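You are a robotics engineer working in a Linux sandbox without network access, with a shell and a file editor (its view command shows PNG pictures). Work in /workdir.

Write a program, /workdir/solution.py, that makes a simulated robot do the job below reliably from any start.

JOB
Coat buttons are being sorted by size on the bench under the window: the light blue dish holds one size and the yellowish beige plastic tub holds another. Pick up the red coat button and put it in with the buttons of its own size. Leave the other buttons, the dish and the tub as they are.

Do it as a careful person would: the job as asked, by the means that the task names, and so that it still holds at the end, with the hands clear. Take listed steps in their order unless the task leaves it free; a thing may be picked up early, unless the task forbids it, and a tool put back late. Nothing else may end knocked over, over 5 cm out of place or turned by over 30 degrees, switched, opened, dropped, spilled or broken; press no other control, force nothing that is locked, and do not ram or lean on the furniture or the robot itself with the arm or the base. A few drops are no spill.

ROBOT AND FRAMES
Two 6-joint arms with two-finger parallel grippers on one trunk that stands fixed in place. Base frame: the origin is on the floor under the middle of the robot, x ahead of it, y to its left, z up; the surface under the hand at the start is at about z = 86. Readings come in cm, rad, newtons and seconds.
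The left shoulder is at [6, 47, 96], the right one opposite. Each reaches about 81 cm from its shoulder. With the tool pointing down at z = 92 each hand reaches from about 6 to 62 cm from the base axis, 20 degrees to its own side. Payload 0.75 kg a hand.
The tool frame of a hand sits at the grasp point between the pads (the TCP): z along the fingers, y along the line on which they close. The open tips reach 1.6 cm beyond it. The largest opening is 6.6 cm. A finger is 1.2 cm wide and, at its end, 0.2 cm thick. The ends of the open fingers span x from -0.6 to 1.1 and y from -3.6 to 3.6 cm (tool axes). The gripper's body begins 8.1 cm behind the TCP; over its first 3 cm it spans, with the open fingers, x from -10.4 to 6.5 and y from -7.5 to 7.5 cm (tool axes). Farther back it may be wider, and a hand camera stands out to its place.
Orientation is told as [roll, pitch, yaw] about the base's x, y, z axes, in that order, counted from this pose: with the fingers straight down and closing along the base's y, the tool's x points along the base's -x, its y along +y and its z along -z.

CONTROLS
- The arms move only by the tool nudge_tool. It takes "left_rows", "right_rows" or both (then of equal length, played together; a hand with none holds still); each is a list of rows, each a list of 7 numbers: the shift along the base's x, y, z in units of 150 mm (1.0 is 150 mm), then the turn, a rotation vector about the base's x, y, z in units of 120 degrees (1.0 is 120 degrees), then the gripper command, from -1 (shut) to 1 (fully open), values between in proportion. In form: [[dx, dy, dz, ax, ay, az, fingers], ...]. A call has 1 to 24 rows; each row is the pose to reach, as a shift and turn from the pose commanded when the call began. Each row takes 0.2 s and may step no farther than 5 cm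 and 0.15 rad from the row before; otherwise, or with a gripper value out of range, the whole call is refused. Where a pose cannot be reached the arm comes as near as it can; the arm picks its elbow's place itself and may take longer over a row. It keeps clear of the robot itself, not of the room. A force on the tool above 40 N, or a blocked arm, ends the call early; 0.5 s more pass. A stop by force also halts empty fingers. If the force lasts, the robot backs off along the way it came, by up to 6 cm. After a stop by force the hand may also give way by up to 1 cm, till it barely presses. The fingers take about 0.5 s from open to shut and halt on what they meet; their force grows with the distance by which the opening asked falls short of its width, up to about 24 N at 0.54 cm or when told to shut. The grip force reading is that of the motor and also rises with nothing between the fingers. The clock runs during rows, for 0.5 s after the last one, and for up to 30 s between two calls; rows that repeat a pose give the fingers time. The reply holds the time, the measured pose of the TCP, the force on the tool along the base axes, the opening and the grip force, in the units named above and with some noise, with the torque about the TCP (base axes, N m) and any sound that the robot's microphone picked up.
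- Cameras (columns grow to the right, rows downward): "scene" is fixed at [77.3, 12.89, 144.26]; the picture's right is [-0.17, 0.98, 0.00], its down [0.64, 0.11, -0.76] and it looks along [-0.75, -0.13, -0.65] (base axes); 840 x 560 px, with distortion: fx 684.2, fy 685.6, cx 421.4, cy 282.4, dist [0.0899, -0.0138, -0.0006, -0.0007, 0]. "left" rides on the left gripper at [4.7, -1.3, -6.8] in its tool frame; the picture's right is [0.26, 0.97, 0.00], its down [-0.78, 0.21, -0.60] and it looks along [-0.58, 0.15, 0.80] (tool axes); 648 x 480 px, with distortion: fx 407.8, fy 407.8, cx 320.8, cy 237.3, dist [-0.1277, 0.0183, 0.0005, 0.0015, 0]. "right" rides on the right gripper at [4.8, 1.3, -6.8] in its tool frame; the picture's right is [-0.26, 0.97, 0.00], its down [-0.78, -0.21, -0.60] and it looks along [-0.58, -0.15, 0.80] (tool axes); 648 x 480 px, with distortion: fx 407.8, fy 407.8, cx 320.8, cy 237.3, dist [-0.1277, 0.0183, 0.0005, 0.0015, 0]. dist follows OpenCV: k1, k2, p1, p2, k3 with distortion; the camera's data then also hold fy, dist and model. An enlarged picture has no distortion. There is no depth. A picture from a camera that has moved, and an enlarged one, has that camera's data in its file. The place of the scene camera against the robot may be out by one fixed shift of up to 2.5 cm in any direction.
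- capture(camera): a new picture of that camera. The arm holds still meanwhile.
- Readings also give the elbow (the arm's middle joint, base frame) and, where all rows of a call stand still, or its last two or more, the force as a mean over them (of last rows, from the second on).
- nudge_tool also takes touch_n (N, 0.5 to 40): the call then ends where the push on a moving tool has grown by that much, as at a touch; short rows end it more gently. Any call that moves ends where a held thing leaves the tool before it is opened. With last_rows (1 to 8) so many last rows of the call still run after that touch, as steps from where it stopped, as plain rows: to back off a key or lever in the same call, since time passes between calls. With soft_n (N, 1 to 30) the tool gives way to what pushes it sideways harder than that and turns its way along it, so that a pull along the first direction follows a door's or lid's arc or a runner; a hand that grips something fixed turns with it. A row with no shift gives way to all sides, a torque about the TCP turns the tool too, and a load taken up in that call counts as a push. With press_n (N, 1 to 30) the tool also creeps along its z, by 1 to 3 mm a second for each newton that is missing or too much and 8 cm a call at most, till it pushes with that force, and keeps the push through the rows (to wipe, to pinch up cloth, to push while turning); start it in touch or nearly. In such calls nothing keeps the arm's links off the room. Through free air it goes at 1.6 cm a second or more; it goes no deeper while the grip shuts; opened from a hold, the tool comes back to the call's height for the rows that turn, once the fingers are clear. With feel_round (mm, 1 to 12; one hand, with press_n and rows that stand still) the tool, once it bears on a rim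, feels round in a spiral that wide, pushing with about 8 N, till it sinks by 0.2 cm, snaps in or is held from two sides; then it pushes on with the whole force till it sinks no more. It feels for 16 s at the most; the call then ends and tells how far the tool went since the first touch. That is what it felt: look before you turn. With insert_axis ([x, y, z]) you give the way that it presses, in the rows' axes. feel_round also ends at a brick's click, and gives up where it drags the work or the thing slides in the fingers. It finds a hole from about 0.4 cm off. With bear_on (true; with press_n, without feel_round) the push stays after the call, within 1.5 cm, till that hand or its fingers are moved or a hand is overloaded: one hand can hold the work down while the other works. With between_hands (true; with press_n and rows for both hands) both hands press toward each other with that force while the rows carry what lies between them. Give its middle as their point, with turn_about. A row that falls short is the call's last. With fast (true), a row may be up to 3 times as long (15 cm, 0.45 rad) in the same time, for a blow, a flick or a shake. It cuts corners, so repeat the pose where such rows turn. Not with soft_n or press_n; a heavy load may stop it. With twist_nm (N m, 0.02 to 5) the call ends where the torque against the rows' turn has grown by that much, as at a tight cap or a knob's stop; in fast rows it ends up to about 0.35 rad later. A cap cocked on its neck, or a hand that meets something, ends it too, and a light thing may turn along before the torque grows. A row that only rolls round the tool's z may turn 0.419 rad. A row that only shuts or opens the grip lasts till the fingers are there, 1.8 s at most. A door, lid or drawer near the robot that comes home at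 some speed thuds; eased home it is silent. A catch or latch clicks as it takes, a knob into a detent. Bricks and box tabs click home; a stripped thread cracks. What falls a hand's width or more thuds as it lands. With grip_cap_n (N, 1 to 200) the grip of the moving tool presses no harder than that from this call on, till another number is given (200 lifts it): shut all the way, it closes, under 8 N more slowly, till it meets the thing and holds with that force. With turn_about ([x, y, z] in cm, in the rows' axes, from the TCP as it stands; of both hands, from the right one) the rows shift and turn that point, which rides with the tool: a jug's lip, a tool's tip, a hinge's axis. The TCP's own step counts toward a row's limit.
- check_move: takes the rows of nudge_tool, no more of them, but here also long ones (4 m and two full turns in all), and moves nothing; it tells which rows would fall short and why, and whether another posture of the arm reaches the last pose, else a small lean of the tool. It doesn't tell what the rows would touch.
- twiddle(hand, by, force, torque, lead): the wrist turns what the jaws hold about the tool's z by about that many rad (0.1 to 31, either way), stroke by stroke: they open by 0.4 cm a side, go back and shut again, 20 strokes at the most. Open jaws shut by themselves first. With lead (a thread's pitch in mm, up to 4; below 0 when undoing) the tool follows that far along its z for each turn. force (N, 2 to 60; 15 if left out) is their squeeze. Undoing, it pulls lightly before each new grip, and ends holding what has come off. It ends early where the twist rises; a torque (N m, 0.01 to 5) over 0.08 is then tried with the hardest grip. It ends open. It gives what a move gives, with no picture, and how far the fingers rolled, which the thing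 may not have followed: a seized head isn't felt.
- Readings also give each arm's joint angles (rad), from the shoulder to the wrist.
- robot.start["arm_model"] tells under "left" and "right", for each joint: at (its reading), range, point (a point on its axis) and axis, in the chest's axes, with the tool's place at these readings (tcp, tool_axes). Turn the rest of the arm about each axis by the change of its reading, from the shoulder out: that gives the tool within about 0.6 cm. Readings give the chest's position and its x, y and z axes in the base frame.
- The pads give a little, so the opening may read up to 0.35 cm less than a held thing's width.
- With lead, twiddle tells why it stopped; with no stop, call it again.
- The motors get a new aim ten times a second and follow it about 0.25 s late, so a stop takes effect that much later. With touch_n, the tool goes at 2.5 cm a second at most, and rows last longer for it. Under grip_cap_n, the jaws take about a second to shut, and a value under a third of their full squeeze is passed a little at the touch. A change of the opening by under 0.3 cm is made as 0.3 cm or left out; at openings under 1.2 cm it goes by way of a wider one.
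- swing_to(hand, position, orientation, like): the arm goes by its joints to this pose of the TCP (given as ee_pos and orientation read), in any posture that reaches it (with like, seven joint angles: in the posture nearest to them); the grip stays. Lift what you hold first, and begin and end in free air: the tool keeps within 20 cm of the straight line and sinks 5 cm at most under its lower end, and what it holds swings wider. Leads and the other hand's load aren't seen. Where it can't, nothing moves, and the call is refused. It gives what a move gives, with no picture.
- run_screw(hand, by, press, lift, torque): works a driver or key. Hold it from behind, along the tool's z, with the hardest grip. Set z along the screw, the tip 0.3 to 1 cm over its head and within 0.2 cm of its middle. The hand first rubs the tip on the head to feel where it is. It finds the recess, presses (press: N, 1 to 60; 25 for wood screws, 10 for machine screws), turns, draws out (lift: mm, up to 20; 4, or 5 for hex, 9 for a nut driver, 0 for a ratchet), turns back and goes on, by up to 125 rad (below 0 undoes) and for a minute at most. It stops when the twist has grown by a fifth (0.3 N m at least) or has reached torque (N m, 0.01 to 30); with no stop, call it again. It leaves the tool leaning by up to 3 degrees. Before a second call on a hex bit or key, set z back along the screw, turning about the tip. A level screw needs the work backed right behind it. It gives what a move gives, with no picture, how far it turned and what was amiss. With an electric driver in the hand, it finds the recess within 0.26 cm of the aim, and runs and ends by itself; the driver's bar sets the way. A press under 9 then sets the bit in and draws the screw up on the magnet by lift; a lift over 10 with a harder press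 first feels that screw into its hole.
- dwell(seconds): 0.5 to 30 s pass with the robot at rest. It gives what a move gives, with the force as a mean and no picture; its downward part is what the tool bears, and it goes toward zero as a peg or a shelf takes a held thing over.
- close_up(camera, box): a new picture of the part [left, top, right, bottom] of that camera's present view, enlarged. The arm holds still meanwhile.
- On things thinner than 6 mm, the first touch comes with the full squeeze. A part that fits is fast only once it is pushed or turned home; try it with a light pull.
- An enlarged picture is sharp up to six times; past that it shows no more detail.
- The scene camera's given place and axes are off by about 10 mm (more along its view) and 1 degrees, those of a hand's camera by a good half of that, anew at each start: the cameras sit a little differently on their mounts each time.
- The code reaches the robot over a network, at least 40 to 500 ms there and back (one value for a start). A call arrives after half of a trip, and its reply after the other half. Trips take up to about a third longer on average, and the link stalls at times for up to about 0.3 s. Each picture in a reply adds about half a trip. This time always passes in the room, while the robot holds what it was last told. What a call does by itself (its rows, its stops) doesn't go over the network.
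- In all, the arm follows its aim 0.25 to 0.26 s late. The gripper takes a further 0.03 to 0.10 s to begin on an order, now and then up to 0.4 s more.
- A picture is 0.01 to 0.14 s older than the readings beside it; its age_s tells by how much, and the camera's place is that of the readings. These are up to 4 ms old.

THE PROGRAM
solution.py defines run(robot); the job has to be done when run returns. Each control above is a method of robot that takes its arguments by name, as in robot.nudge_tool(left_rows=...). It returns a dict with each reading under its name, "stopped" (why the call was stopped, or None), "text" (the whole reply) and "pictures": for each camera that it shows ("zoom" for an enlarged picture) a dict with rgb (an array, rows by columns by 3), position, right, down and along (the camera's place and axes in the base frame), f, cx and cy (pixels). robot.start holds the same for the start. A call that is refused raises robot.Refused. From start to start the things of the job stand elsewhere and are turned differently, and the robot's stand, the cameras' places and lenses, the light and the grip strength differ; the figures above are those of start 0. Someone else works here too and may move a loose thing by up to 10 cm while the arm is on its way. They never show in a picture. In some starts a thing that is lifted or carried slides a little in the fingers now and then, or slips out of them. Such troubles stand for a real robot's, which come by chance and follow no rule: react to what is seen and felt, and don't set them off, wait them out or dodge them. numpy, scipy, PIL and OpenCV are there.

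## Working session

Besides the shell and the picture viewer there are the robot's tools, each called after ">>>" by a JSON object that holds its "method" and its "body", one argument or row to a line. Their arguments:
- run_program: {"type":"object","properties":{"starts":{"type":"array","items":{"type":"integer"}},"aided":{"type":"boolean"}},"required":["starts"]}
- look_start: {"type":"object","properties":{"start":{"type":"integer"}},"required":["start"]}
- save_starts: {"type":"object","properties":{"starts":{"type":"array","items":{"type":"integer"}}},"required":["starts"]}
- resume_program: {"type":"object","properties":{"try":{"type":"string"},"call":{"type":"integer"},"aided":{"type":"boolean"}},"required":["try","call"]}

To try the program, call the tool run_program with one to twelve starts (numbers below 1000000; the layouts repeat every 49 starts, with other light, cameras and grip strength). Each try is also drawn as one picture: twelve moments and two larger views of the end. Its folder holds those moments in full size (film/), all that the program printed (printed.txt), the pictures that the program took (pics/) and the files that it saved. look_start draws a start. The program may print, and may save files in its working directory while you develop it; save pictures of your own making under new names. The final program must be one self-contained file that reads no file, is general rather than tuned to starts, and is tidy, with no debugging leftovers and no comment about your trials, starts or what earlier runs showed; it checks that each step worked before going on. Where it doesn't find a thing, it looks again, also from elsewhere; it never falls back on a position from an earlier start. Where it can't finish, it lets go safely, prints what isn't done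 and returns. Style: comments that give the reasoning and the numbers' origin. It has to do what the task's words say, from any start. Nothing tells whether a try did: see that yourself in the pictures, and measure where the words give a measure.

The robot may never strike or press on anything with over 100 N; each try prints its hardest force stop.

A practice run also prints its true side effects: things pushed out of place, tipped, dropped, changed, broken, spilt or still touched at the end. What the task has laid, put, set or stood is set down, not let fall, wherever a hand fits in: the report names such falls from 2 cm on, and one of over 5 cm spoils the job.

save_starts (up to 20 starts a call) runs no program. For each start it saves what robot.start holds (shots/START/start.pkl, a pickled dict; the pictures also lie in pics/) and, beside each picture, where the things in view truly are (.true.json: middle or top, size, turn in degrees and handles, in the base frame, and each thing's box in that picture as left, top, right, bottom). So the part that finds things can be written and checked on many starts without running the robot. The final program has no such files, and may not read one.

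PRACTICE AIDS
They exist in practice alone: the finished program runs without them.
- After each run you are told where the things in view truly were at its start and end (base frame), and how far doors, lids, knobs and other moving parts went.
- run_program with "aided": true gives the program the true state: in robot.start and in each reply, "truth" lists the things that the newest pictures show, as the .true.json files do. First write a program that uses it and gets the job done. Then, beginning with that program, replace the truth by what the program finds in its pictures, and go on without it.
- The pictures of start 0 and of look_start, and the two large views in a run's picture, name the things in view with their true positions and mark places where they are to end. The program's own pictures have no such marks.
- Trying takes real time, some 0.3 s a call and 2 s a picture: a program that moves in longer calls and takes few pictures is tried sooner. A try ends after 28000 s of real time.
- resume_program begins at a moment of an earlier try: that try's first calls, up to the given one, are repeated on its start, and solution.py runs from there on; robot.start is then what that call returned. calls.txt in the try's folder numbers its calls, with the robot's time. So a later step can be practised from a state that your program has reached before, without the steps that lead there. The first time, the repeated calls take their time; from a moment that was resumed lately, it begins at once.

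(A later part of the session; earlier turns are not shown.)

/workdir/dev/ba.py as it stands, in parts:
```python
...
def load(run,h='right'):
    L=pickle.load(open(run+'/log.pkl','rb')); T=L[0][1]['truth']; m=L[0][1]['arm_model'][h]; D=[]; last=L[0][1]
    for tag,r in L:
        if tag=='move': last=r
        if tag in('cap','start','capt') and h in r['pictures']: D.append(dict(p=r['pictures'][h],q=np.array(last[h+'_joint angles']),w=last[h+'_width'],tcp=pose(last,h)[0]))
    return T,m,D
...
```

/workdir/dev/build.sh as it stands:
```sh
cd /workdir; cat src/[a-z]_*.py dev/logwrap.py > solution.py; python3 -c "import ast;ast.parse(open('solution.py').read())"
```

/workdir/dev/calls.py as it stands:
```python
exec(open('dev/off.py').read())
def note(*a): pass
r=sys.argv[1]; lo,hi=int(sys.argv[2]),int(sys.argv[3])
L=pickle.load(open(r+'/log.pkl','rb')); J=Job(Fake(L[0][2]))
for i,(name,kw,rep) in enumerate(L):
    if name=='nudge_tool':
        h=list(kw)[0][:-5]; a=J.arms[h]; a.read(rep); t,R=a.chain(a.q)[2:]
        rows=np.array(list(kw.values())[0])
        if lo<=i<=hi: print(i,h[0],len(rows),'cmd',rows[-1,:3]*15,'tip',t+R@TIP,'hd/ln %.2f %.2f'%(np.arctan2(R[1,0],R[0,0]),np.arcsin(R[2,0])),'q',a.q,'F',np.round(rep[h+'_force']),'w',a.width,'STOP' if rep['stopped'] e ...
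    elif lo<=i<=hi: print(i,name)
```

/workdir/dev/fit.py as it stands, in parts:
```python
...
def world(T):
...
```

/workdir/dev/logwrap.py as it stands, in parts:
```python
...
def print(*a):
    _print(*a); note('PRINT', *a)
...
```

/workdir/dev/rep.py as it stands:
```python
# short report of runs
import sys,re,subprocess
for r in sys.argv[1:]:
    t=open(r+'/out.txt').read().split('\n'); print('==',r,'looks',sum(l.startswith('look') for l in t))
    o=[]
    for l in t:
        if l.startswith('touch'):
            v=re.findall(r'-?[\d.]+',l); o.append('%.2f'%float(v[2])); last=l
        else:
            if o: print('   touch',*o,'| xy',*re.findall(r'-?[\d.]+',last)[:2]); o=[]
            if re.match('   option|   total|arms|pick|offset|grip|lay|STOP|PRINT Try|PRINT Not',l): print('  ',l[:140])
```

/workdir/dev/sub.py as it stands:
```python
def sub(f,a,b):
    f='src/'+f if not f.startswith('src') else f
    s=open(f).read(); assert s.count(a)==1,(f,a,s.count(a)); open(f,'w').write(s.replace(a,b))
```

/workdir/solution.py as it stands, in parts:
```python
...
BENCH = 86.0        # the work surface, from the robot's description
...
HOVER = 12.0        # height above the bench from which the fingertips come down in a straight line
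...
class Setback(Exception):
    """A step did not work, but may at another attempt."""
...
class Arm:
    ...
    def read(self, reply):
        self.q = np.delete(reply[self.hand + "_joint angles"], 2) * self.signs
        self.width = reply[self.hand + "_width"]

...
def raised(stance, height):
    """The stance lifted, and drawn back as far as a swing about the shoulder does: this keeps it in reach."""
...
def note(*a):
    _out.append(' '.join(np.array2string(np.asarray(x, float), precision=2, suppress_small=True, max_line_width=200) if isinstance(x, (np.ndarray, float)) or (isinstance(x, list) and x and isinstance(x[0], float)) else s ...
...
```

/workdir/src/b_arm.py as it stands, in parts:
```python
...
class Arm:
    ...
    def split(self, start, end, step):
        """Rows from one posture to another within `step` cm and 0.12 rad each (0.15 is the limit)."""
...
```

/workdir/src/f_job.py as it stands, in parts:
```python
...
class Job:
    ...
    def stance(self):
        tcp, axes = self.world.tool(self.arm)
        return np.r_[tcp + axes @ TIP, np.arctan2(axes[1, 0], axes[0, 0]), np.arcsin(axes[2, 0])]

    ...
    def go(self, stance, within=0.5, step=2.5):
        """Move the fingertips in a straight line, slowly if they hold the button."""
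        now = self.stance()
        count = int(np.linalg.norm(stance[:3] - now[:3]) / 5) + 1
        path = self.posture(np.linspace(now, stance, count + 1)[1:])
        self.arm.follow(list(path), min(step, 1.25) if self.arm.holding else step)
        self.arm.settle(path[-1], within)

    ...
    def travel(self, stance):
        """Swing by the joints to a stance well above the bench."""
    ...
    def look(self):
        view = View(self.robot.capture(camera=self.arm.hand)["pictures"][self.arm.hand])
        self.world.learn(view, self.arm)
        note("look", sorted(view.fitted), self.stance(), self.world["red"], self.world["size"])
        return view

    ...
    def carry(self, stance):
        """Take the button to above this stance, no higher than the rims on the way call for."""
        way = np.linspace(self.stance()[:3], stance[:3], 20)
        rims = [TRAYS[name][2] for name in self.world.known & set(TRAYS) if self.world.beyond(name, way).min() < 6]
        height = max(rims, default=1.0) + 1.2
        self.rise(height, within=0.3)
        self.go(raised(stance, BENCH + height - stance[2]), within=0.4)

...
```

>>> {"method": "run_program", "body": {
  "starts": [102,76,68]
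}}

```text
start 102: the program ran to its end; ended at 86 s after 47 calls; force stops 0; side effects: none; picture: runs/017_start102/film.png
truly, at the start (base frame, cm): coat button middle [50.5, 1.7, 86.2], turned -104.0 degrees; capsule dish top [67.6, -5.0, 86.3], turned 0.0 degrees; camera shutter button middle [68.6, 13.0, 103.6], slid to -0.0 (shut 0.0, open 0.2); coat button middle [63.6, -5.0, 86.6], turned 0.0 degrees; shoe dryer air dial middle [31.0, -51.5, 89.7], turned to 0.0 degrees (shut 0.0, open 90.0); coat button middle [63.6, -29.0, 86.6], turned 0.0 degrees; camera middle [72.6, 12.0, 94.6], turned -180.0 degrees; camera lens cap middle [72.9, 19.4, 99.2], turned to 0.0 degrees (shut 0.0, open 110.0); capsule dish middle [67.6, -5.0, 87.5], turned 0.0 degrees; peg tub middle [67.6, -29.0, 88.5], turned 0.0 degrees; camera power switch middle [76.1, 13.0, 103.9], turned to -7.0 degrees (shut -7.0, open 7.0)
truly, at the end (base frame, cm): coat button middle [67.4, -6.0, 86.6], turned -134.0 degrees; capsule dish top [67.7, -5.6, 86.3], turned 1.0 degrees; coat button middle [63.6, -5.5, 86.6], turned 1.0 degrees; capsule dish middle [67.7, -5.6, 87.5], turned 1.0 degrees; succulent middle [86.0, -27.0, 115.5], turned 0.0 degrees; coat button middle [63.6, -29.0, 86.6], turned 0.0 degrees; coat button middle [71.6, -5.4, 86.6], turned 1.0 degrees; camera shutter button middle [68.6, 13.0, 103.6], slid to -0.0 (shut 0.0, open 0.2); peg tub middle [67.6, -29.0, 88.5], turned 0.0 degrees; coat button middle [71.6, -29.0, 86.6], turned 0.0 degrees; camera power switch middle [76.1, 13.0, 103.9], turned to -7.0 degrees (shut -7.0, open 7.0); camera middle [72.6, 12.0, 94.6], turned -180.0 degrees; camera lens cap middle [72.9, 19.4, 99.2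], turned to 0.0 degrees (shut 0.0, open 110.0)
truly, parts that move: camera shutter button slides from 0 (shut) to 2 (open) mm: -0 at the start, -0 to -0 on the way, -0 at the end; shoe dryer air dial turns from 0 (shut) to 90 (open) degrees: 0 at the start, 0 to 0 on the way, 0 at the end; camera lens cap turns from 0 (shut) to 110 (open) degrees: 0 at the start, 0 to 0 on the way, 0 at the end; camera power switch turns from -7 (shut) to 7 (open) degrees: -7 at the start, -7 to -7 on the way, -7 at the end; shoe dryer lid turns from 0 (shut) to 80 (open) degrees: -0 at the start, -0 to -0 on the way, -0 at the end
The red button is 2.9 cm across; 2.8 cm in the dish, 2.1 cm in the tub
The red button lies in the dish.

start 76: the program ran to its end; ended at 207 s after 123 calls; force stops 0; side effects: none; picture: runs/017_start76/film.png
truly, at the start (base frame, cm): coat button middle [52.0, 9.3, 86.2], turned 4.0 degrees; capsule dish top [61.8, -5.0, 86.3], turned 0.0 degrees; camera shutter button middle [62.8, 13.0, 103.6], slid to -0.0 (shut 0.0, open 0.2); coat button middle [57.8, -5.0, 86.6], turned 0.0 degrees; coat button middle [57.8, -29.0, 86.6], turned 0.0 degrees; capsule dish middle [61.8, -5.0, 87.5], turned 0.0 degrees; camera middle [66.8, 12.0, 94.6], turned 180.0 degrees; camera lens cap middle [67.1, 19.4, 99.2], turned to 0.0 degrees (shut 0.0, open 110.0); peg tub middle [61.8, -29.0, 88.5], turned 0.0 degrees
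truly, at the end (base frame, cm): coat button middle [61.0, -4.6, 86.6], turned -42.0 degrees; capsule dish top [61.6, -4.6, 86.3], turned 0.0 degrees; coat button middle [57.6, -4.7, 86.6], turned 0.0 degrees; camera shutter button middle [62.8, 13.0, 103.6], slid to -0.0 (shut 0.0, open 0.2); capsule dish middle [61.6, -4.6, 87.5], turned 0.0 degrees; coat button middle [65.6, -4.7, 86.6], turned 0.0 degrees; camera power switch middle [70.3, 13.0, 103.9], turned to -7.0 degrees (shut -7.0, open 7.0); peg tub middle [61.8, -29.0, 88.5], turned 0.0 degrees; coat button middle [57.8, -29.0, 86.6], turned 0.0 degrees; camera middle [66.8, 12.0, 94.6], turned 180.0 degrees; coat button middle [65.8, -29.0, 86.6], turned 0.0 degrees; camera lens cap middle [67.1, 19.4, 99.2], turned to 0.0 degrees (shut 0.0, open 110.0)
truly, parts that move: camera shutter button slides from 0 (shut) to 2 (open) mm: -0 at the start, -0 to -0 on the way, -0 at the end; camera lens cap turns from 0 (shut) to 110 (open) degrees: 0 at the start, 0 to 0 on the way, 0 at the end; camera power switch turns from -7 (shut) to 7 (open) degrees: -7 at the start, -7 to -7 on the way, -7 at the end; shoe dryer lid turns from 0 (shut) to 80 (open) degrees: -0 at the start, -0 to -0 on the way, -0 at the end
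The red button is 3.0 cm across; 2.9 cm in the dish, 2.1 cm in the tub
The red button lies in the dish.

start 68: the program ran to its end; ended at 139 s after 73 calls; force stops 0; side effects: none; picture: runs/017_start68/film.png
truly, at the start (base frame, cm): coat button middle [49.4, -2.6, 86.2], turned 65.0 degrees; capsule dish top [66.4, -5.0, 86.3], turned 0.0 degrees; shoe dryer air dial middle [31.0, -51.5, 89.7], turned to 0.0 degrees (shut 0.0, open 90.0); coat button middle [62.4, -5.0, 86.6], turned 0.0 degrees; coat button middle [62.4, -29.0, 86.6], turned 0.0 degrees; camera shutter button middle [67.4, 13.0, 103.6], slid to -0.0 (shut 0.0, open 0.2); peg tub middle [66.4, -29.0, 88.5], turned 0.0 degrees; capsule dish middle [66.4, -5.0, 87.5], turned 0.0 degrees
truly, at the end (base frame, cm): coat button middle [65.7, -5.7, 86.6], turned 59.0 degrees; capsule dish top [66.5, -5.6, 86.3], turned 1.0 degrees; coat button middle [62.5, -5.6, 86.6], turned 1.0 degrees; capsule dish middle [66.5, -5.6, 87.5], turned 1.0 degrees; camera shutter button middle [67.4, 13.0, 103.6], slid to -0.0 (shut 0.0, open 0.2); coat button middle [70.5, -5.5, 86.6], turned 1.0 degrees; coat button middle [62.4, -29.0, 86.6], turned 0.0 degrees; peg tub middle [66.4, -29.0, 88.5], turned 0.0 degrees; coat button middle [70.4, -29.0, 86.6], turned 0.0 degrees; camera power switch middle [74.9, 13.0, 103.9], turned to -7.0 degrees (shut -7.0, open 7.0); camera middle [71.4, 12.0, 94.6], turned -180.0 degrees; camera lens cap middle [71.7, 19.4, 99.2], turned to 0.0 degrees (shut 0.0, open 110.0)
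truly, parts that move: shoe dryer air dial turns from 0 (shut) to 90 (open) degrees: 0 at the start, 0 to 0 on the way, 0 at the end; camera shutter button slides from 0 (shut) to 2 (open) mm: -0 at the start, -0 to -0 on the way, -0 at the end; camera power switch turns from -7 (shut) to 7 (open) degrees: -7 at the start, -7 to -7 on the way, -7 at the end; camera lens cap turns from 0 (shut) to 110 (open) degrees: 0 at the start, 0 to 0 on the way, 0 at the end; shoe dryer lid turns from 0 (shut) to 80 (open) degrees: -0 at the start, -0 to -0 on the way, -0 at the end
The red button is 2.9 cm across; 2.9 cm in the dish, 2.1 cm in the tub
The red button lies in the dish.
```

```bash
cd /workdir && python3 dev/rep.py runs/017_*; python3 dev/clear.py runs/017_*
```

```text
== runs/017_start102 looks 10
      option right [50.84  2.98 86.    0.64  0.49] 2.48
      total 47.8
      option left [50.84  2.98 86.   -0.48  0.35] 3.3
      total 58.46
      option right [50.84  2.98 86.    1.04  0.49] 5.15
      total 53.96
      option left [50.84  2.98 86.   -0.98  0.35] 6.
      total 63.9
   pick right [50.84  2.98 86.    0.64  0.49]
   touch 0.59 0.32 0.28 0.24 0.25 | xy 0. 0.
   offset 0.16 -0.18 0.25
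   grip 2.7
   lay [67.71 -5.83 87.6   0.39  0.8 ] 44.9
== runs/017_start68 looks 13
      option right [48.38 -0.37 86.    0.53  0.38] 0.31
      total 33.38
      option right [48.38 -0.37 86.    1.03  0.35] 3.03
      total 39.52
      option left [48.38 -0.37 86.   -0.54  0.38] 3.47
      total 45.57
      option left [48.38 -0.37 86.   -1.04  0.38] 6.18
      total 50.99
   pick right [48.38 -0.37 86.    0.53  0.38]
   touch 0.12 0.12 0.12 0.16 | xy 0. 0.
   offset 0.43 -0.14 0.16
   touch 0.61 0.41 0.30 0.11 -0.02 0.10 0.10 | xy 0. 0.
   offset -0.04 0.09 0.1
   grip 2.82
   lay [65.56 -3.85 86.4   0.43  0.73] 23.15
   touch 0.46 0.47 0.44 0.52 0.43 | xy 0. 0.
== runs/017_start76 looks 19
      option left [51.96 10.3  86.    0.03  0.45] 6.47
      total 24.17
      option left [51.96 10.3  86.   -0.87  0.31] 16.45
      total 36.41
      option left [51.66 10.15 86.    0.02  0.49] 3.83
      total 20.98
      option left [51.66 10.15 86.   -0.88  0.31] 15.53
      total 35.07
   pick left [51.66 10.15 86.    0.02  0.49]
   touch 0.23 0.17 0.01 0.06 0.06 | xy 0. 0.
   offset 0.22 -0.18 0.06
   grip 2.92
   lay [46.    5.   86.   -0.51  0.31] 17.68
   touch 0.75 0.53 0.42 0.42 0.45 | xy 0. 0.
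      option left [46.2   4.89 86.   -0.51  0.31] 0.
      total 15.56
      option left [46.2   4.89 86.   -1.01  0.31] 2.78
      total 21.12
      option right [46.2   4.89 86.    0.71  0.45] 4.47
      total 10.53
      option right [46.2   4.89 86.    1.11  0.45] 7.13
      total 17.74
      option right [46.14  4.78 86.    0.71  0.45] 1.48
      total 7.14
      option left [46.14  4.78 86.   -0.51  0.31] 3.
      total 18.24
      option right [46.14  4.78 86.    1.11  0.45] 4.15
      total 14.35
      option left [46.14  4.78 86.   -1.01  0.31] 5.78
      total 23.79
   pick right [46.14  4.78 86.    0.71  0.45]
   touch 0.62 0.43 0.30 0.30 0.28 0.13 0.09 0.10 0.10 | xy 0. 0.
   offset 0.17 -0.03 0.1
   grip 2.73
   lay [61.19 -5.11 86.4   0.45  0.56] 5.17
   touch 0.46 0.13 0.15 0.21 0.02 | xy 0. 0.
runs/017_start102 fing/dryer 6.1@11r body/booth? 6.8@1l body/dryer 7.6@11r fing/leg 9.7@40r body/cam 10.6@36r
runs/017_start68 fing/dryer 6.5@12r fing/leg 8.4@65r body/cam 9.0@59r body/dryer 9.5@12r body/booth? 11.0@1l
runs/017_start76 body/booth? 0.0@23l fing/booth? 1.1@23l wrist/booth? 1.8@23l fore/booth? 2.0@23l fing/cam 6.1@20l
```

View /workdir/runs/017_start76/film.png

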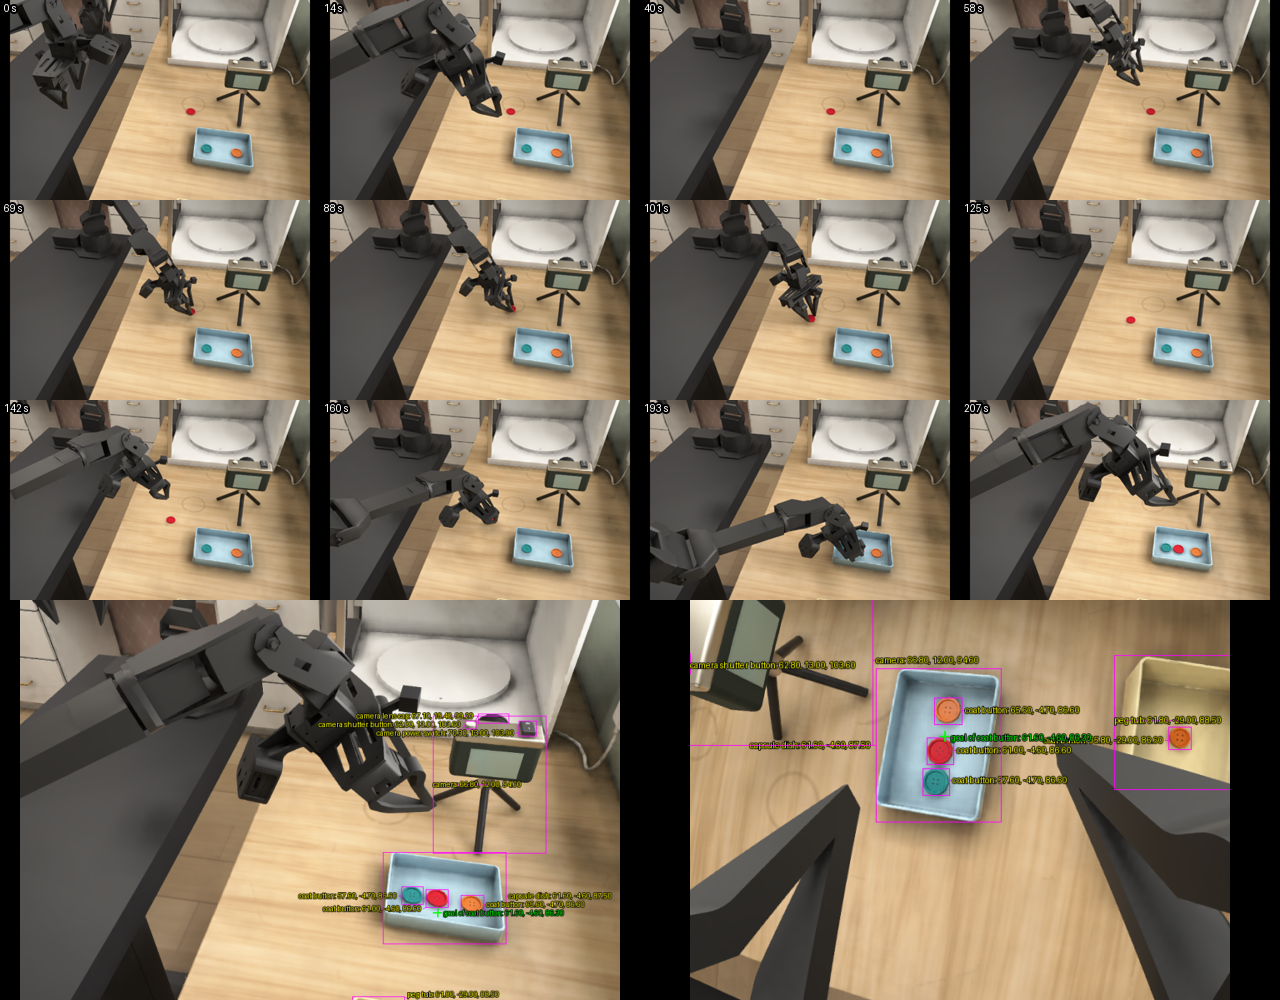

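```bash
cd /workdir && sed -i "s/re.match('   option|   total|arms|pick/re.match('arms|pick/; s/,'| xy',\*re.findall(r'-?\[\\\\d.\]+',last)\[:2\]//" dev/rep.py && grep -n "touch" dev/rep.py
```

```text
7:        if l.startswith('touch'):
10:            if o: print('   touch',*o); o=[]
```

>>> {"method": "run_program", "body": {
  "starts": [1,2,3,18,21,29,31,0]
}}

```text
start 1: the program ran to its end; ended at 102 s after 64 calls; force stops 0; side effects: none; picture: runs/018_start1/film.png
truly, at the start (base frame, cm): coat button middle [34.5, 14.7, 86.2], turned -76.0 degrees; capsule dish top [42.5, 0.0, 86.3], turned 0.0 degrees; camera shutter button middle [43.5, 18.0, 103.6], slid to -0.0 (shut 0.0, open 0.2); camera middle [47.5, 17.0, 94.6], turned -180.0 degrees; camera power switch middle [51.0, 18.0, 103.9], turned to -7.0 degrees (shut -7.0, open 7.0); camera lens cap middle [47.8, 24.4, 99.2], turned to 0.0 degrees (shut 0.0, open 110.0); coat button middle [38.5, 0.0, 86.6], turned 0.0 degrees; capsule dish middle [42.5, 0.0, 87.5], turned 0.0 degrees; coat button middle [38.5, -24.0, 86.6], turned 0.0 degrees; peg tub middle [42.5, -24.0, 88.5], turned 0.0 degrees; coat button middle [46.5, 0.0, 86.6], turned 0.0 degrees; coat button middle [46.5, -24.0, 86.6], turned 0.0 degrees; shoe dryer air dial middle [36.0, -46.5, 89.7], turned to 0.0 degrees (shut 0.0, open 90.0)
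truly, at the end (base frame, cm): coat button middle [41.8, -0.6, 86.6], turned -74.0 degrees; capsule dish top [42.3, 0.4, 86.3], turned 0.0 degrees; camera shutter button middle [43.5, 18.0, 103.6], slid to -0.0 (shut 0.0, open 0.2); camera power switch middle [51.0, 18.0, 103.9], turned to -7.0 degrees (shut -7.0, open 7.0); capsule dish middle [42.3, 0.4, 87.5], turned 0.0 degrees; coat button middle [38.4, 0.3, 86.6], turned 0.0 degrees; coat button middle [46.4, 0.3, 86.6], turned 0.0 degrees; camera middle [47.5, 17.0, 94.6], turned -180.0 degrees; peg tub middle [42.5, -24.0, 88.5], turned 0.0 degrees; camera lens cap middle [47.8, 24.4, 99.2], turned to 0.0 degrees (shut 0.0, open 110.0)
truly, parts that move: camera shutter button slides from 0 (shut) to 2 (open) mm: -0 at the start, -0 to -0 on the way, -0 at the end; camera power switch turns from -7 (shut) to 7 (open) degrees: -7 at the start, -7 to -7 on the way, -7 at the end; camera lens cap turns from 0 (shut) to 110 (open) degrees: 0 at the start, 0 to 0 on the way, 0 at the end; shoe dryer air dial turns from 0 (shut) to 90 (open) degrees: 0 at the start, 0 to 0 on the way, 0 at the end; shoe dryer lid turns from 0 (shut) to 80 (open) degrees: -0 at the start, -0 to -0 on the way, -0 at the end
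The red button is 3.0 cm across; 3.0 cm in the dish, 2.2 cm in the tub
The red button lies in the dish.

start 2: the program ran to its end; ended at 138 s after 74 calls; force stops 0; side effects: none; picture: runs/018_start2/film.png
truly, at the start (base frame, cm): coat button middle [23.6, 1.7, 86.2], turned 4.0 degrees; capsule dish top [36.4, -10.0, 86.3], turned 0.0 degrees; camera shutter button middle [37.4, 8.0, 103.6], slid to -0.0 (shut 0.0, open 0.2); camera middle [41.4, 7.0, 94.6], turned -180.0 degrees; camera lens cap middle [41.7, 14.4, 99.2], turned to 0.0 degrees (shut 0.0, open 110.0); camera power switch middle [44.9, 8.0, 103.9], turned to -7.0 degrees (shut -7.0, open 7.0); coat button middle [32.4, -10.0, 86.6], turned 0.0 degrees; capsule dish middle [36.4, -10.0, 87.5], turned 0.0 degrees; coat button middle [40.4, -10.0, 86.6], turned 0.0 degrees; peg tub middle [36.4, -34.0, 88.5], turned 0.0 degrees; coat button middle [32.4, -34.0, 86.6], turned 0.0 degrees; coat button middle [40.4, -34.0, 86.6], turned 0.0 degrees; shoe dryer air dial middle [26.0, -56.5, 89.7], turned to 0.0 degrees (shut 0.0, open 90.0)
truly, at the end (base frame, cm): coat button middle [35.8, -10.4, 86.6], turned -13.0 degrees; capsule dish top [36.1, -9.6, 86.3], turned 0.0 degrees; camera shutter button middle [37.4, 8.0, 103.6], slid to -0.0 (shut 0.0, open 0.2); camera power switch middle [44.9, 8.0, 103.9], turned to -7.0 degrees (shut -7.0, open 7.0); capsule dish middle [36.1, -9.6, 87.5], turned 0.0 degrees; camera middle [41.4, 7.0, 94.6], turned -180.0 degrees; coat button middle [40.2, -9.7, 86.6], turned 0.0 degrees; coat button middle [32.2, -9.7, 86.6], turned 0.0 degrees; camera lens cap middle [41.7, 14.4, 99.2], turned to 0.0 degrees (shut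 0.0, open 110.0); peg tub middle [36.4, -34.0, 88.5], turned 0.0 degrees
truly, parts that move: camera shutter button slides from 0 (shut) to 2 (open) mm: -0 at the start, -0 to -0 on the way, -0 at the end; camera lens cap turns from 0 (shut) to 110 (open) degrees: 0 at the start, 0 to 0 on the way, 0 at the end; camera power switch turns from -7 (shut) to 7 (open) degrees: -7 at the start, -7 to -7 on the way, -7 at the end; shoe dryer air dial turns from 0 (shut) to 90 (open) degrees: 0 at the start, 0 to 0 on the way, 0 at the end; shoe dryer lid turns from 0 (shut) to 80 (open) degrees: -0 at the start, -0 to -0 on the way, -0 at the end; shoe dryer start button slides from 0 (shut) to 2 (open) mm: -0 at the start, -0 to -0 on the way, -0 at the end
The red button is 3.0 cm across; 3.0 cm in the dish, 2.1 cm in the tub
The red button lies in the dish.

start 3: the program ran to its end; ended at 91 s after 60 calls; force stops 0; side effects: none; picture: runs/018_start3/film.png
truly, at the start (base frame, cm): coat button middle [36.1, 7.5, 86.2], turned -145.0 degrees; capsule dish top [45.0, -8.6, 86.3], turned 0.0 degrees; camera shutter button middle [46.0, 9.4, 103.6], slid to -0.0 (shut 0.0, open 0.2); camera middle [50.0, 8.4, 94.6], turned 180.0 degrees; camera lens cap middle [50.3, 15.8, 99.2], turned to 0.0 degrees (shut 0.0, open 110.0); coat button middle [41.0, -8.6, 86.6], turned 0.0 degrees; camera power switch middle [53.5, 9.4, 103.9], turned to -7.0 degrees (shut -7.0, open 7.0); capsule dish middle [45.0, -8.6, 87.5], turned 0.0 degrees; coat button middle [41.0, -32.6, 86.6], turned 0.0 degrees; coat button middle [49.0, -8.6, 86.6], turned 0.0 degrees; peg tub middle [45.0, -32.6, 88.5], turned 0.0 degrees; photo booth turntable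 middle [50.0, 40.0, 89.9], turned to -0.0 degrees (shut 0.0, open 360.0); photo booth middle [48.3, 40.0, 107.6], turned -90.0 degrees
truly, at the end (base frame, cm): coat button middle [44.9, -8.9, 86.6], turned -157.0 degrees; capsule dish top [44.8, -8.4, 86.3], turned 0.0 degrees; camera shutter button middle [46.0, 9.4, 103.6], slid to -0.0 (shut 0.0, open 0.2); camera power switch middle [53.5, 9.4, 103.9], turned to -7.0 degrees (shut -7.0, open 7.0); capsule dish middle [44.8, -8.4, 87.5], turned 0.0 degrees; camera middle [50.0, 8.4, 94.6], turned 180.0 degrees; coat button middle [48.8, -8.4, 86.6], turned 0.0 degrees; coat button middle [40.8, -8.4, 86.6], turned 0.0 degrees; camera lens cap middle [50.3, 15.8, 99.2], turned to 0.0 degrees (shut 0.0, open 110.0); peg tub middle [45.0, -32.6, 88.5], turned 0.0 degrees
truly, parts that move: camera shutter button slides from 0 (shut) to 2 (open) mm: -0 at the start, -0 to -0 on the way, -0 at the end; camera lens cap turns from 0 (shut) to 110 (open) degrees: 0 at the start, 0 to 0 on the way, 0 at the end; camera power switch turns from -7 (shut) to 7 (open) degrees: -7 at the start, -7 to -7 on the way, -7 at the end; photo booth turntable turns from 0 (shut) to 360 (open) degrees: -0 at the start, -0 to -0 on the way, -0 at the end
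The red button is 2.9 cm across; 2.9 cm in the dish, 2.1 cm in the tub
The red button lies in the dish.

start 18: the program ran to its end; ended at 82 s after 52 calls; force stops 0; side effects: none; picture: runs/018_start18/film.png
truly, at the start (base frame, cm): coat button middle [33.7, -8.8, 86.2], turned 143.0 degrees; capsule dish top [50.0, -12.3, 86.3], turned 0.0 degrees; camera shutter button middle [51.0, 5.7, 103.6], slid to -0.0 (shut 0.0, open 0.2); coat button middle [46.0, -36.3, 86.6], turned 0.0 degrees; peg tub middle [50.0, -36.3, 88.5], turned 0.0 degrees; camera middle [55.0, 4.7, 94.6], turned -180.0 degrees; shoe dryer lid middle [47.9, -60.0, 102.8], turned to -0.0 degrees (shut 0.0, open 80.0); camera lens cap middle [55.3, 12.1, 99.2], turned to 0.0 degrees (shut 0.0, open 110.0); shoe dryer air dial middle [31.0, -51.5, 89.7], turned to 0.0 degrees (shut 0.0, open 90.0); coat button middle [54.0, -36.3, 86.6], turned 0.0 degrees; camera power switch middle [58.5, 5.7, 103.9], turned to -7.0 degrees (shut -7.0, open 7.0); coat button middle [46.0, -12.3, 86.6], turned 0.0 degrees; shoe dryer middle [48.0, -60.0, 89.5], turned -90.0 degrees; capsule dish middle [50.0, -12.3, 87.5], turned 0.0 degrees; coat button middle [54.0, -12.3, 86.6], turned 0.0 degrees
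truly, at the end (base frame, cm): coat button middle [50.1, -12.9, 86.6], turned 141.0 degrees; capsule dish top [49.9, -12.1, 86.3], turned 0.0 degrees; camera shutter button middle [51.0, 5.7, 103.6], slid to -0.0 (shut 0.0, open 0.2); camera power switch middle [58.5, 5.7, 103.9], turned to -7.0 degrees (shut -7.0, open 7.0); capsule dish middle [49.9, -12.1, 87.5], turned 0.0 degrees; camera middle [55.0, 4.7, 94.6], turned -180.0 degrees; coat button middle [54.0, -12.1, 86.6], turned 0.0 degrees; coat button middle [46.0, -12.1, 86.6], turned 0.0 degrees; camera lens cap middle [55.3, 12.1, 99.2], turned to 0.0 degrees (shut 0.0, open 110.0); peg tub middle [50.0, -36.3, 88.5], turned 0.0 degrees; coat button middle [54.0, -36.3, 86.6], turned 0.0 degrees; coat button middle [46.0, -36.3, 86.6], turned 0.0 degrees
truly, parts that move: camera shutter button slides from 0 (shut) to 2 (open) mm: -0 at the start, -0 to -0 on the way, -0 at the end; shoe dryer lid turns from 0 (shut) to 80 (open) degrees: -0 at the start, -0 to -0 on the way, -0 at the end; camera lens cap turns from 0 (shut) to 110 (open) degrees: 0 at the start, 0 to 0 on the way, 0 at the end; shoe dryer air dial turns from 0 (shut) to 90 (open) degrees: 0 at the start, 0 to 0 on the way, 0 at the end; camera power switch turns from -7 (shut) to 7 (open) degrees: -7 at the start, -7 to -7 on the way, -7 at the end
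The red button is 3.0 cm across; 3.0 cm in the dish, 2.1 cm in the tub
The red button lies in the dish.

start 21: the program ran to its end; ended at 138 s after 64 calls; force stops 0; side effects: none; picture: runs/018_start21/film.png
truly, at the start (base frame, cm): coat button middle [38.6, 12.1, 86.2], turned 169.0 degrees; capsule dish top [55.0, 7.2, 86.3], turned 0.0 degrees; camera shutter button middle [56.0, 25.2, 103.6], slid to -0.0 (shut 0.0, open 0.2); camera middle [60.0, 24.2, 94.6], turned -180.0 degrees; camera lens cap middle [60.3, 31.6, 99.2], turned to 0.0 degrees (shut 0.0, open 110.0); camera power switch middle [63.5, 25.2, 103.9], turned to -7.0 degrees (shut -7.0, open 7.0); coat button middle [51.0, 7.2, 86.6], turned 0.0 degrees; capsule dish middle [55.0, 7.2, 87.5], turned 0.0 degrees; coat button middle [51.0, -16.8, 86.6], turned 0.0 degrees; coat button middle [59.0, 7.2, 86.6], turned 0.0 degrees; peg tub middle [55.0, -16.8, 88.5], turned 0.0 degrees; coat button middle [59.0, -16.8, 86.6], turned 0.0 degrees; shoe dryer air dial middle [36.0, -46.5, 89.7], turned to 0.0 degrees (shut 0.0, open 90.0)
truly, at the end (base frame, cm): coat button middle [54.5, 6.6, 86.6], turned -180.0 degrees; capsule dish top [55.1, 7.6, 86.3], turned 0.0 degrees; camera shutter button middle [56.0, 25.2, 103.6], slid to -0.0 (shut 0.0, open 0.2); camera power switch middle [63.5, 25.2, 103.9], turned to -7.0 degrees (shut -7.0, open 7.0); camera middle [60.0, 24.2, 94.6], turned -180.0 degrees; coat button middle [51.0, 7.5, 86.6], turned 0.0 degrees; camera lens cap middle [60.3, 31.6, 99.2], turned to 0.0 degrees (shut 0.0, open 110.0); capsule dish middle [55.1, 7.6, 87.5], turned 0.0 degrees; coat button middle [59.0, 7.5, 86.6], turned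 0.0 degrees; peg tub middle [55.0, -16.8, 88.5], turned 0.0 degrees; coat button middle [51.0, -16.8, 86.6], turned 0.0 degrees; coat button middle [59.0, -16.8, 86.6], turned 0.0 degrees
truly, parts that move: camera shutter button slides from 0 (shut) to 2 (open) mm: -0 at the start, -0 to -0 on the way, -0 at the end; camera lens cap turns from 0 (shut) to 110 (open) degrees: 0 at the start, 0 to 0 on the way, 0 at the end; camera power switch turns from -7 (shut) to 7 (open) degrees: -7 at the start, -7 to -7 on the way, -7 at the end; shoe dryer air dial turns from 0 (shut) to 90 (open) degrees: 0 at the start, 0 to 0 on the way, 0 at the end; shoe dryer lid turns from 0 (shut) to 80 (open) degrees: -0 at the start, -0 to -0 on the way, -0 at the end
The red button is 2.9 cm across; 2.9 cm in the dish, 2.1 cm in the tub
The red button lies in the dish.

start 29: the program ran to its end; ended at 261 s after 123 calls; force stops 0; side effects: none; picture: runs/018_start29/film.png
truly, at the start (base frame, cm): coat button middle [51.2, 8.8, 86.2], turned -44.0 degrees; capsule dish top [61.8, -5.0, 86.3], turned 0.0 degrees; camera shutter button middle [62.8, 13.0, 103.6], slid to -0.0 (shut 0.0, open 0.2); coat button middle [57.8, -5.0, 86.6], turned 0.0 degrees; camera middle [66.8, 12.0, 94.6], turned 180.0 degrees; capsule dish middle [61.8, -5.0, 87.5], turned 0.0 degrees; camera lens cap middle [67.1, 19.4, 99.2], turned to 0.0 degrees (shut 0.0, open 110.0); coat button middle [57.8, -29.0, 86.6], turned 0.0 degrees; camera power switch middle [70.3, 13.0, 103.9], turned to -7.0 degrees (shut -7.0, open 7.0)
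truly, at the end (base frame, cm): coat button middle [61.7, -4.9, 86.6], turned -86.0 degrees; capsule dish top [61.8, -4.9, 86.3], turned 0.0 degrees; coat button middle [57.8, -4.9, 86.6], turned 0.0 degrees; capsule dish middle [61.8, -4.9, 87.5], turned 0.0 degrees; camera shutter button middle [62.8, 13.0, 103.6], slid to -0.0 (shut 0.0, open 0.2); coat button middle [65.8, -4.9, 86.6], turned 0.0 degrees; coat button middle [57.8, -29.0, 86.6], turned 0.0 degrees; peg tub middle [61.8, -29.0, 88.5], turned 0.0 degrees; camera power switch middle [70.3, 13.0, 103.9], turned to -7.0 degrees (shut -7.0, open 7.0); camera middle [66.8, 12.0, 94.6], turned 180.0 degrees; coat button middle [65.8, -29.0, 86.6], turned 0.0 degrees; camera lens cap middle [67.1, 19.4, 99.2], turned to 0.0 degrees (shut 0.0, open 110.0)
truly, parts that move: camera shutter button slides from 0 (shut) to 2 (open) mm: -0 at the start, -0 to -0 on the way, -0 at the end; camera lens cap turns from 0 (shut) to 110 (open) degrees: 0 at the start, 0 to 0 on the way, 0 at the end; camera power switch turns from -7 (shut) to 7 (open) degrees: -7 at the start, -7 to -7 on the way, -7 at the end; shoe dryer lid turns from 0 (shut) to 80 (open) degrees: -0 at the start, -0 to -0 on the way, -0 at the end
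The red button is 2.9 cm across; 2.9 cm in the dish, 2.1 cm in the tub
The red button lies in the dish.

start 31: the program ran to its end; ended at 136 s after 72 calls; force stops 2, the hardest at 40 N; side effects: none; picture: runs/018_start31/film.png
truly, at the start (base frame, cm): coat button middle [43.4, 12.7, 86.2], turned -115.0 degrees; capsule dish top [59.2, 0.0, 86.3], turned 0.0 degrees; camera shutter button middle [60.2, 18.0, 103.6], slid to -0.0 (shut 0.0, open 0.2); coat button middle [55.2, 0.0, 86.6], turned 0.0 degrees; coat button middle [55.2, -24.0, 86.6], turned 0.0 degrees; camera middle [64.2, 17.0, 94.6], turned 180.0 degrees; camera lens cap middle [64.5, 24.4, 99.2], turned to 0.0 degrees (shut 0.0, open 110.0); capsule dish middle [59.2, 0.0, 87.5], turned 0.0 degrees; camera power switch middle [67.7, 18.0, 103.9], turned to -7.0 degrees (shut -7.0, open 7.0); peg tub middle [59.2, -24.0, 88.5], turned 0.0 degrees; coat button middle [63.2, 0.0, 86.6], turned 0.0 degrees; coat button middle [63.2, -24.0, 86.6], turned 0.0 degrees
truly, at the end (base frame, cm): coat button middle [57.7, -2.4, 86.6], turned -119.0 degrees; capsule dish top [58.9, -0.3, 86.3], turned 0.0 degrees; camera shutter button middle [60.2, 18.0, 103.6], slid to -0.0 (shut 0.0, open 0.2); camera power switch middle [67.7, 18.0, 103.9], turned to -7.0 degrees (shut -7.0, open 7.0); camera middle [64.2, 17.0, 94.6], turned 180.0 degrees; camera lens cap middle [64.5, 24.4, 99.2], turned to 0.0 degrees (shut 0.0, open 110.0); coat button middle [55.0, -0.2, 86.6], turned 0.0 degrees; capsule dish middle [58.9, -0.3, 87.5], turned 0.0 degrees; coat button middle [63.0, -0.2, 86.6], turned 0.0 degrees; coat button middle [55.2, -24.0, 86.6], turned 0.0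 degrees; peg tub middle [59.2, -24.0, 88.5], turned 0.0 degrees; coat button middle [63.2, -24.0, 86.6], turned 0.0 degrees
truly, parts that move: camera shutter button slides from 0 (shut) to 2 (open) mm: -0 at the start, -0 to -0 on the way, -0 at the end; camera lens cap turns from 0 (shut) to 110 (open) degrees: 0 at the start, 0 to 0 on the way, 0 at the end; camera power switch turns from -7 (shut) to 7 (open) degrees: -7 at the start, -7 to -7 on the way, -7 at the end; shoe dryer lid turns from 0 (shut) to 80 (open) degrees: -0 at the start, -0 to -0 on the way, -0 at the end
The red button is 3.0 cm across; 2.9 cm in the dish, 2.1 cm in the tub
The red button lies in the dish.

start 0: the program ran to its end; ended at 101 s after 59 calls; force stops 0; side effects: none; picture: runs/018_start0/film.png
truly, at the start (base frame, cm): coat button middle [29.2, 9.1, 86.2], turned 1.0 degrees; capsule dish top [36.8, 0.0, 86.3], turned 0.0 degrees; camera shutter button middle [37.8, 18.0, 103.6], slid to -0.0 (shut 0.0, open 0.2); camera middle [41.8, 17.0, 94.6], turned -180.0 degrees; camera power switch middle [45.3, 18.0, 103.9], turned to -7.0 degrees (shut -7.0, open 7.0); camera lens cap middle [42.1, 24.4, 99.2], turned to 0.0 degrees (shut 0.0, open 110.0); coat button middle [32.8, 0.0, 86.6], turned 0.0 degrees; capsule dish middle [36.8, 0.0, 87.5], turned 0.0 degrees; coat button middle [32.8, -24.0, 86.6], turned 0.0 degrees; coat button middle [40.8, 0.0, 86.6], turned 0.0 degrees; peg tub middle [36.8, -24.0, 88.5], turned 0.0 degrees; coat button middle [40.8, -24.0, 86.6], turned 0.0 degrees
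truly, at the end (base frame, cm): coat button middle [36.9, -0.4, 86.6], turned 16.0 degrees; capsule dish top [36.7, 0.3, 86.3], turned 0.0 degrees; camera shutter button middle [37.8, 18.0, 103.6], slid to -0.0 (shut 0.0, open 0.2); camera power switch middle [45.3, 18.0, 103.9], turned to -7.0 degrees (shut -7.0, open 7.0); capsule dish middle [36.7, 0.3, 87.5], turned 0.0 degrees; coat button middle [40.7, 0.3, 86.6], turned 0.0 degrees; camera middle [41.8, 17.0, 94.6], turned -180.0 degrees; coat button middle [32.7, 0.3, 86.6], turned 0.0 degrees; camera lens cap middle [42.1, 24.4, 99.2], turned to 0.0 degrees (shut 0.0, open 110.0); peg tub middle [36.8, -24.0, 88.5], turned 0.0 degrees; coat button middle [40.8, -24.0, 86.6], turned 0.0 degrees; coat button middle [32.8, -24.0, 86.6], turned 0.0 degrees
truly, parts that move: camera shutter button slides from 0 (shut) to 2 (open) mm: -0 at the start, -0 to -0 on the way, -0 at the end; camera power switch turns from -7 (shut) to 7 (open) degrees: -7 at the start, -7 to -7 on the way, -7 at the end; camera lens cap turns from 0 (shut) to 110 (open) degrees: 0 at the start, 0 to 0 on the way, 0 at the end; shoe dryer lid turns from 0 (shut) to 80 (open) degrees: -0 at the start, -0 to -0 on the way, -0 at the end
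The red button is 2.9 cm across; 3.0 cm in the dish, 2.1 cm in the tub
The red button lies in the dish.
```

```bash
cd /workdir && python3 dev/rep.py runs/018_* | cut -c1-110; python3 dev/clear.py runs/018_*
```

```text
== runs/018_start0 looks 10
   pick right [29.19  9.67 86.    0.38  0.42]
   touch 0.52 0.50 0.31 0.13 0.16 0.14 0.11
   offset 0.25 -0.12 0.11
   grip 2.73
   lay [36.89 -0.13 86.4   0.69  0.35] 0.24
   touch 0.23 0.19 0.09 0.09 0.09
== runs/018_start1 looks 14
   pick right [32.92 16.39 86.    0.97  0.56]
   touch 0.54 0.37 0.10 0.18 0.15 0.18
   offset -0.01 0.03 0.18
   grip 2.93
   lay [41.24  0.65 86.4   0.63  0.31] 0.08
   touch 0.54 0.55 0.38 0.08 0.15 0.12 0.23
== runs/018_start18 looks 10
   pick right [31.99 -6.84 86.    0.7   0.31]
   touch 0.45 0.45 0.28 0.04 -0.00 -0.00 -0.00
   offset 0.26 -0.19 -0.
   grip 2.73
   lay [ 48.34 -10.35  86.4    0.51   0.42] 1.05
   touch 0.33 0.22 0.12 0.12 0.11
== runs/018_start2 looks 15
   pick right [23.23  2.8  86.    0.94  0.31]
   touch 0.52 0.36 0.19 -0.07 -0.01 0.05 0.05
   offset 0.37 0.16 0.05
   touch 0.54 0.12 0.01 0.02 0.08
   offset 0.02 -0.08 0.08
   grip 2.89
   lay [36.62 -9.77 86.4   0.68  0.35] 0.4
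   touch 0.61 0.37 0.20 0.11 0.11 0.12
== runs/018_start21 looks 12
   pick left [38.16 13.12 86.   -0.51  0.31]
   touch 0.35 0.33 0.22 0.14 0.17 0.10 0.09
   offset 0.13 0.05 0.09
   grip 2.74
   lay [54.57  6.77 86.4  -0.39  0.38] 1.29
   touch 0.16 0.12 0.12 0.12
== runs/018_start29 looks 19
   pick left [51.4   9.62 86.    0.01  0.45]
   touch 0.52 0.55 0.46 -0.00 0.01 -0.06 -0.04
   offset 0.2 -0.03 -0.04
   grip 2.91
   lay [46.    5.   86.   -0.51  0.31] 17.93
   touch 0.58 0.18 0.20 0.18 0.18
   pick right [45.76  5.05 86.    0.72  0.45]
   touch 0.50 0.61 0.35 0.20 0.07 -0.00 0.02 0.02
   offset 0.05 0.07 0.02
   grip 2.73
   lay [62.12 -4.84 86.4   0.44  0.59] 6.21
   touch 0.40 0.36 0.25 0.31
== runs/018_start3 looks 12
   pick right [36.89  8.62 86.    0.76  0.45]
   touch 0.54 0.38 0.11 -0.02 -0.02 0.04
   offset 0.26 0.12 0.04
   grip 2.88
   lay [46.04 -8.2  86.4   0.57  0.38] 0.8
   touch 0.62 0.45 0.18 0.18 0.19 0.17
== runs/018_start31 looks 12
   pick left [43.05 13.38 86.   -0.44  0.31]
   touch 0.46 0.38 0.39 0.22 0.21 0.22 0.12
   offset 0.11 0.26 0.12
   grip 2.92
   lay [58.63 -1.79 86.4  -0.55  0.66] 13.38
   STOP [-0.8   1.01  0.6   0.19  0.93  2.81] stopped in row 3 (left hand): the force on the tool passed its l
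   STOP [-0.8   1.    0.56  0.2   0.96  2.81] stopped in row 3 (left hand): the force on the tool passed its l
   touch 0.34 0.23 0.23 0.25
runs/018_start0 fore/booth? -3.5@1l body/booth? 3.2@1l fing/booth? 4.0@1l fing/cam 4.4@1l body/cam 5.7@41r
runs/018_start1 fore/booth? -2.4@1l body/booth? 2.5@1l body/cam 2.8@42r fing/booth? 3.2@1l fing/cam 5.6@44r
runs/018_start18 body/booth? 1.8@1l fore/booth? 3.5@1l fing/booth? 3.8@1l body/cam 6.0@39r wrist/booth? 6.2@1l
runs/018_start2 fore/booth? -3.5@1l body/booth? 0.0@1l fing/booth? 0.2@1l wrist/booth? 3.2@1l body/cam 5.6@54r
runs/018_start21 body/booth? 2.8@1l fing/booth? 4.8@1l fore/booth? 5.7@1l fing/dryer 6.9@11r wrist/booth? 7.0@1l
runs/018_start29 body/booth? 0.0@23l fing/booth? 2.1@23l wrist/booth? 3.5@23l fore/booth? 4.0@23l fing/cam 6.0@20l
runs/018_start3 fore/booth 1.2@1l body/cam 3.2@31r body/booth 4.2@1l fing/booth 5.1@1l fing/cam 5.9@31r
runs/018_start31 body/booth? 0.9@23l fing/booth? 3.3@23l body/cam 4.0@52l wrist/booth? 5.0@23l fore/booth? 5.5@23l
```

```bash
cd /workdir && python3 - <<'E'
import pickle,glob
for f in sorted(glob.glob('runs/01[678]_*/log.pkl')):
    L=pickle.load(open(f,'rb'))
    for i,(n,k,r) in enumerate(L):
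        for l in r.get('text','').split('\n'):
            if any(w in l for w in('leant','out of reach','sound','heard','thud')): print(f,i,l[:120])
E
python3 dev/calls.py runs/018_start31 46 64 | cut -c1-150
```

```text
46 l 3 cmd [-0.03  0.03 -0.2 ] tip [43.37 13.14 85.77] hd/ln -0.43 0.29 q [-0.78  0.45  1.61  0.15  0.83  2.7 ] F [-7.  6. 10.] w 4.22 
47 capture
48 l 8 cmd [0. 0. 0.] tip [43.12 12.66 85.8 ] hd/ln -0.44 0.29 q [-0.79  0.45  1.61  0.15  0.82  2.7 ] F [-7.  3.  7.] w 2.92 
49 l 6 cmd [ 0.4  -0.4   3.85] tip [43.55 12.89 87.16] hd/ln -0.43 0.32 q [-0.79  0.42  1.61  0.16  0.82  2.7 ] F [ 6. -7. -6.] w 2.92 
50 l 4 cmd [-0.54  0.21  2.82] tip [43.18 13.39 89.71] hd/ln -0.43 0.32 q [-0.79  0.37  1.6   0.15  0.89  2.71] F [ -2.   2. -10.] w 2.92 
51 l 3 cmd [-0.24 -0.2   0.08] tip [42.95 13.14 89.88] hd/ln -0.43 0.32 q [-0.79  0.36  1.6   0.15  0.89  2.7 ] F [-0.  2. -9.] w 2.92 
52 l 20 cmd [ 14.41 -14.19  -1.61] tip [57.79 -1.65 89.76] hd/ln -0.54 0.65 q [-0.8   1.01  0.55  0.2   0.96  2.81] F [-27.  26.  -4.] w 2.92 
53 l 1 cmd [0. 0. 0.] tip [57.8  -1.7  89.76] hd/ln -0.54 0.65 q [-0.8   1.02  0.54  0.2   0.97  2.81] F [-26.  26.  -3.] w 2.92 
54 l 3 cmd [-0.03  0.41  0.15] tip [57.65 -1.4  88.65] hd/ln -0.54 0.63 q [-0.8   1.01  0.58  0.2   0.95  2.81] F [ 18. -20.   2.] w 2.92 
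55 l 3 cmd [0.1  0.14 0.87] tip [57.73 -1.11 88.06] hd/ln -0.54 0.62 q [-0.8   1.01  0.6   0.19  0.93  2.81] F [ 15. -16.   4.] w 2.92 STOP
56 l 3 cmd [ 0.07 -0.29  2.53] tip [57.79 -1.16 88.89] hd/ln -0.53 0.62 q [-0.8   1.02  0.56  0.19  0.96  2.81] F [-9.  9. -7.] w 2.92 
57 l 3 cmd [-0.06 -0.1   0.63] tip [57.87 -1.3  89.07] hd/ln -0.53 0.63 q [-0.8   1.01  0.56  0.2   0.96  2.81] F [ 16. -14.  -3.] w 2.92 
58 l 3 cmd [-0.12  0.03  0.44] tip [57.89 -1.3  90.29] hd/ln -0.53 0.65 q [-0.8   1.    0.56  0.2   0.96  2.81] F [-25.  25.  -4.] w 2.92 STOP
59 l 3 cmd [-0.15  0.05 -0.9 ] tip [57.83 -1.31 89.74] hd/ln -0.53 0.65 q [-0.8   0.99  0.59  0.2   0.94  2.81] F [  9. -10.   6.] w 2.92 
60 capture
61 l 6 cmd [ 0.59 -0.04 -3.71] tip [58.28 -1.53 86.36] hd/ln -0.53 0.65 q [-0.79  1.04  0.6   0.19  0.87  2.81] F [ 7. -8.  5.] w 2.92 
62 l 3 cmd [-0.02  0.02 -0.2 ] tip [58.26 -1.53 86.15] hd/ln -0.53 0.65 q [-0.79  1.04  0.61  0.19  0.87  2.81] F [ 6. -8.  6.] w 2.92 
63 l 3 cmd [-0.02  0.02 -0.2 ] tip [58.18 -1.53 86.05] hd/ln -0.53 0.63 q [-0.79  1.05  0.59  0.18  0.89  2.81] F [-24.  24.   1.] w 2.92 
64 l 3 cmd [-0.03  0.03 -0.3 ] tip [58.22 -1.48 86.05] hd/ln -0.52 0.63 q [-0.79  1.05  0.59  0.18  0.89  2.81] F [-10.   9.   7.] w 2.92 
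```

```bash
cd /workdir && python3 - <<'E'
exec(open('dev/sub.py').read())
sub('f_job.py','''        self.go(raised(stance, BENCH + height - stance[2]), within=0.4)''','''        self.go(raised(stance, BENCH + height - stance[2]), within=0.8)''')
E
cat > dev/hooks.py <<'E'

# ---- development only: falsify beliefs, as if things had been moved
def _case(job):
    d = job.world['dish'][:2]
    return min({'A': (36.8, 0), 'C': (50, -12.3), 'D': (45, -8.6), 'E': (55, 7.2), 'B': (42.5, 0)}.items(), key=lambda c: np.linalg.norm(d - c[1]))[0]
_ct = Job.choose_tray
def _ct2(s):
    t = _ct(s); s.case = _case(s); s.done = False; note('PRINT Try case', s.case)
    if s.case == 'A': s.world['red'][:] += [-3, -9]
    return 'tub' if s.case == 'D' else t
Job.choose_tray = _ct2
_dl = Job.deliver
def _dl2(s, tray):
    if not s.done and s.case in 'CE':
        s.done = True; s.world['dish'][:] += [-8, 5, 0.3] if s.case == 'C' else [2, -9.5, -0.2]
    return _dl(s, tray)
Job.deliver = _dl2
_pk = Job.pick
def _pk2(s, stance):
    if s.case == 'B' and not s.done:
        s.done = True; stance[:2] += [-2, -7]; s.travel(raised(stance, HOVER)); s.go(raised(stance, 1.5))
        s.world['red'][:] = stance[:2]; s.look(); raise Setback('moved late')
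    return _pk(s, stance)
Job.pick = _pk2
E
bash dev/build.sh; cat dev/hooks.py >> solution.py
```

```text
(no output)
```

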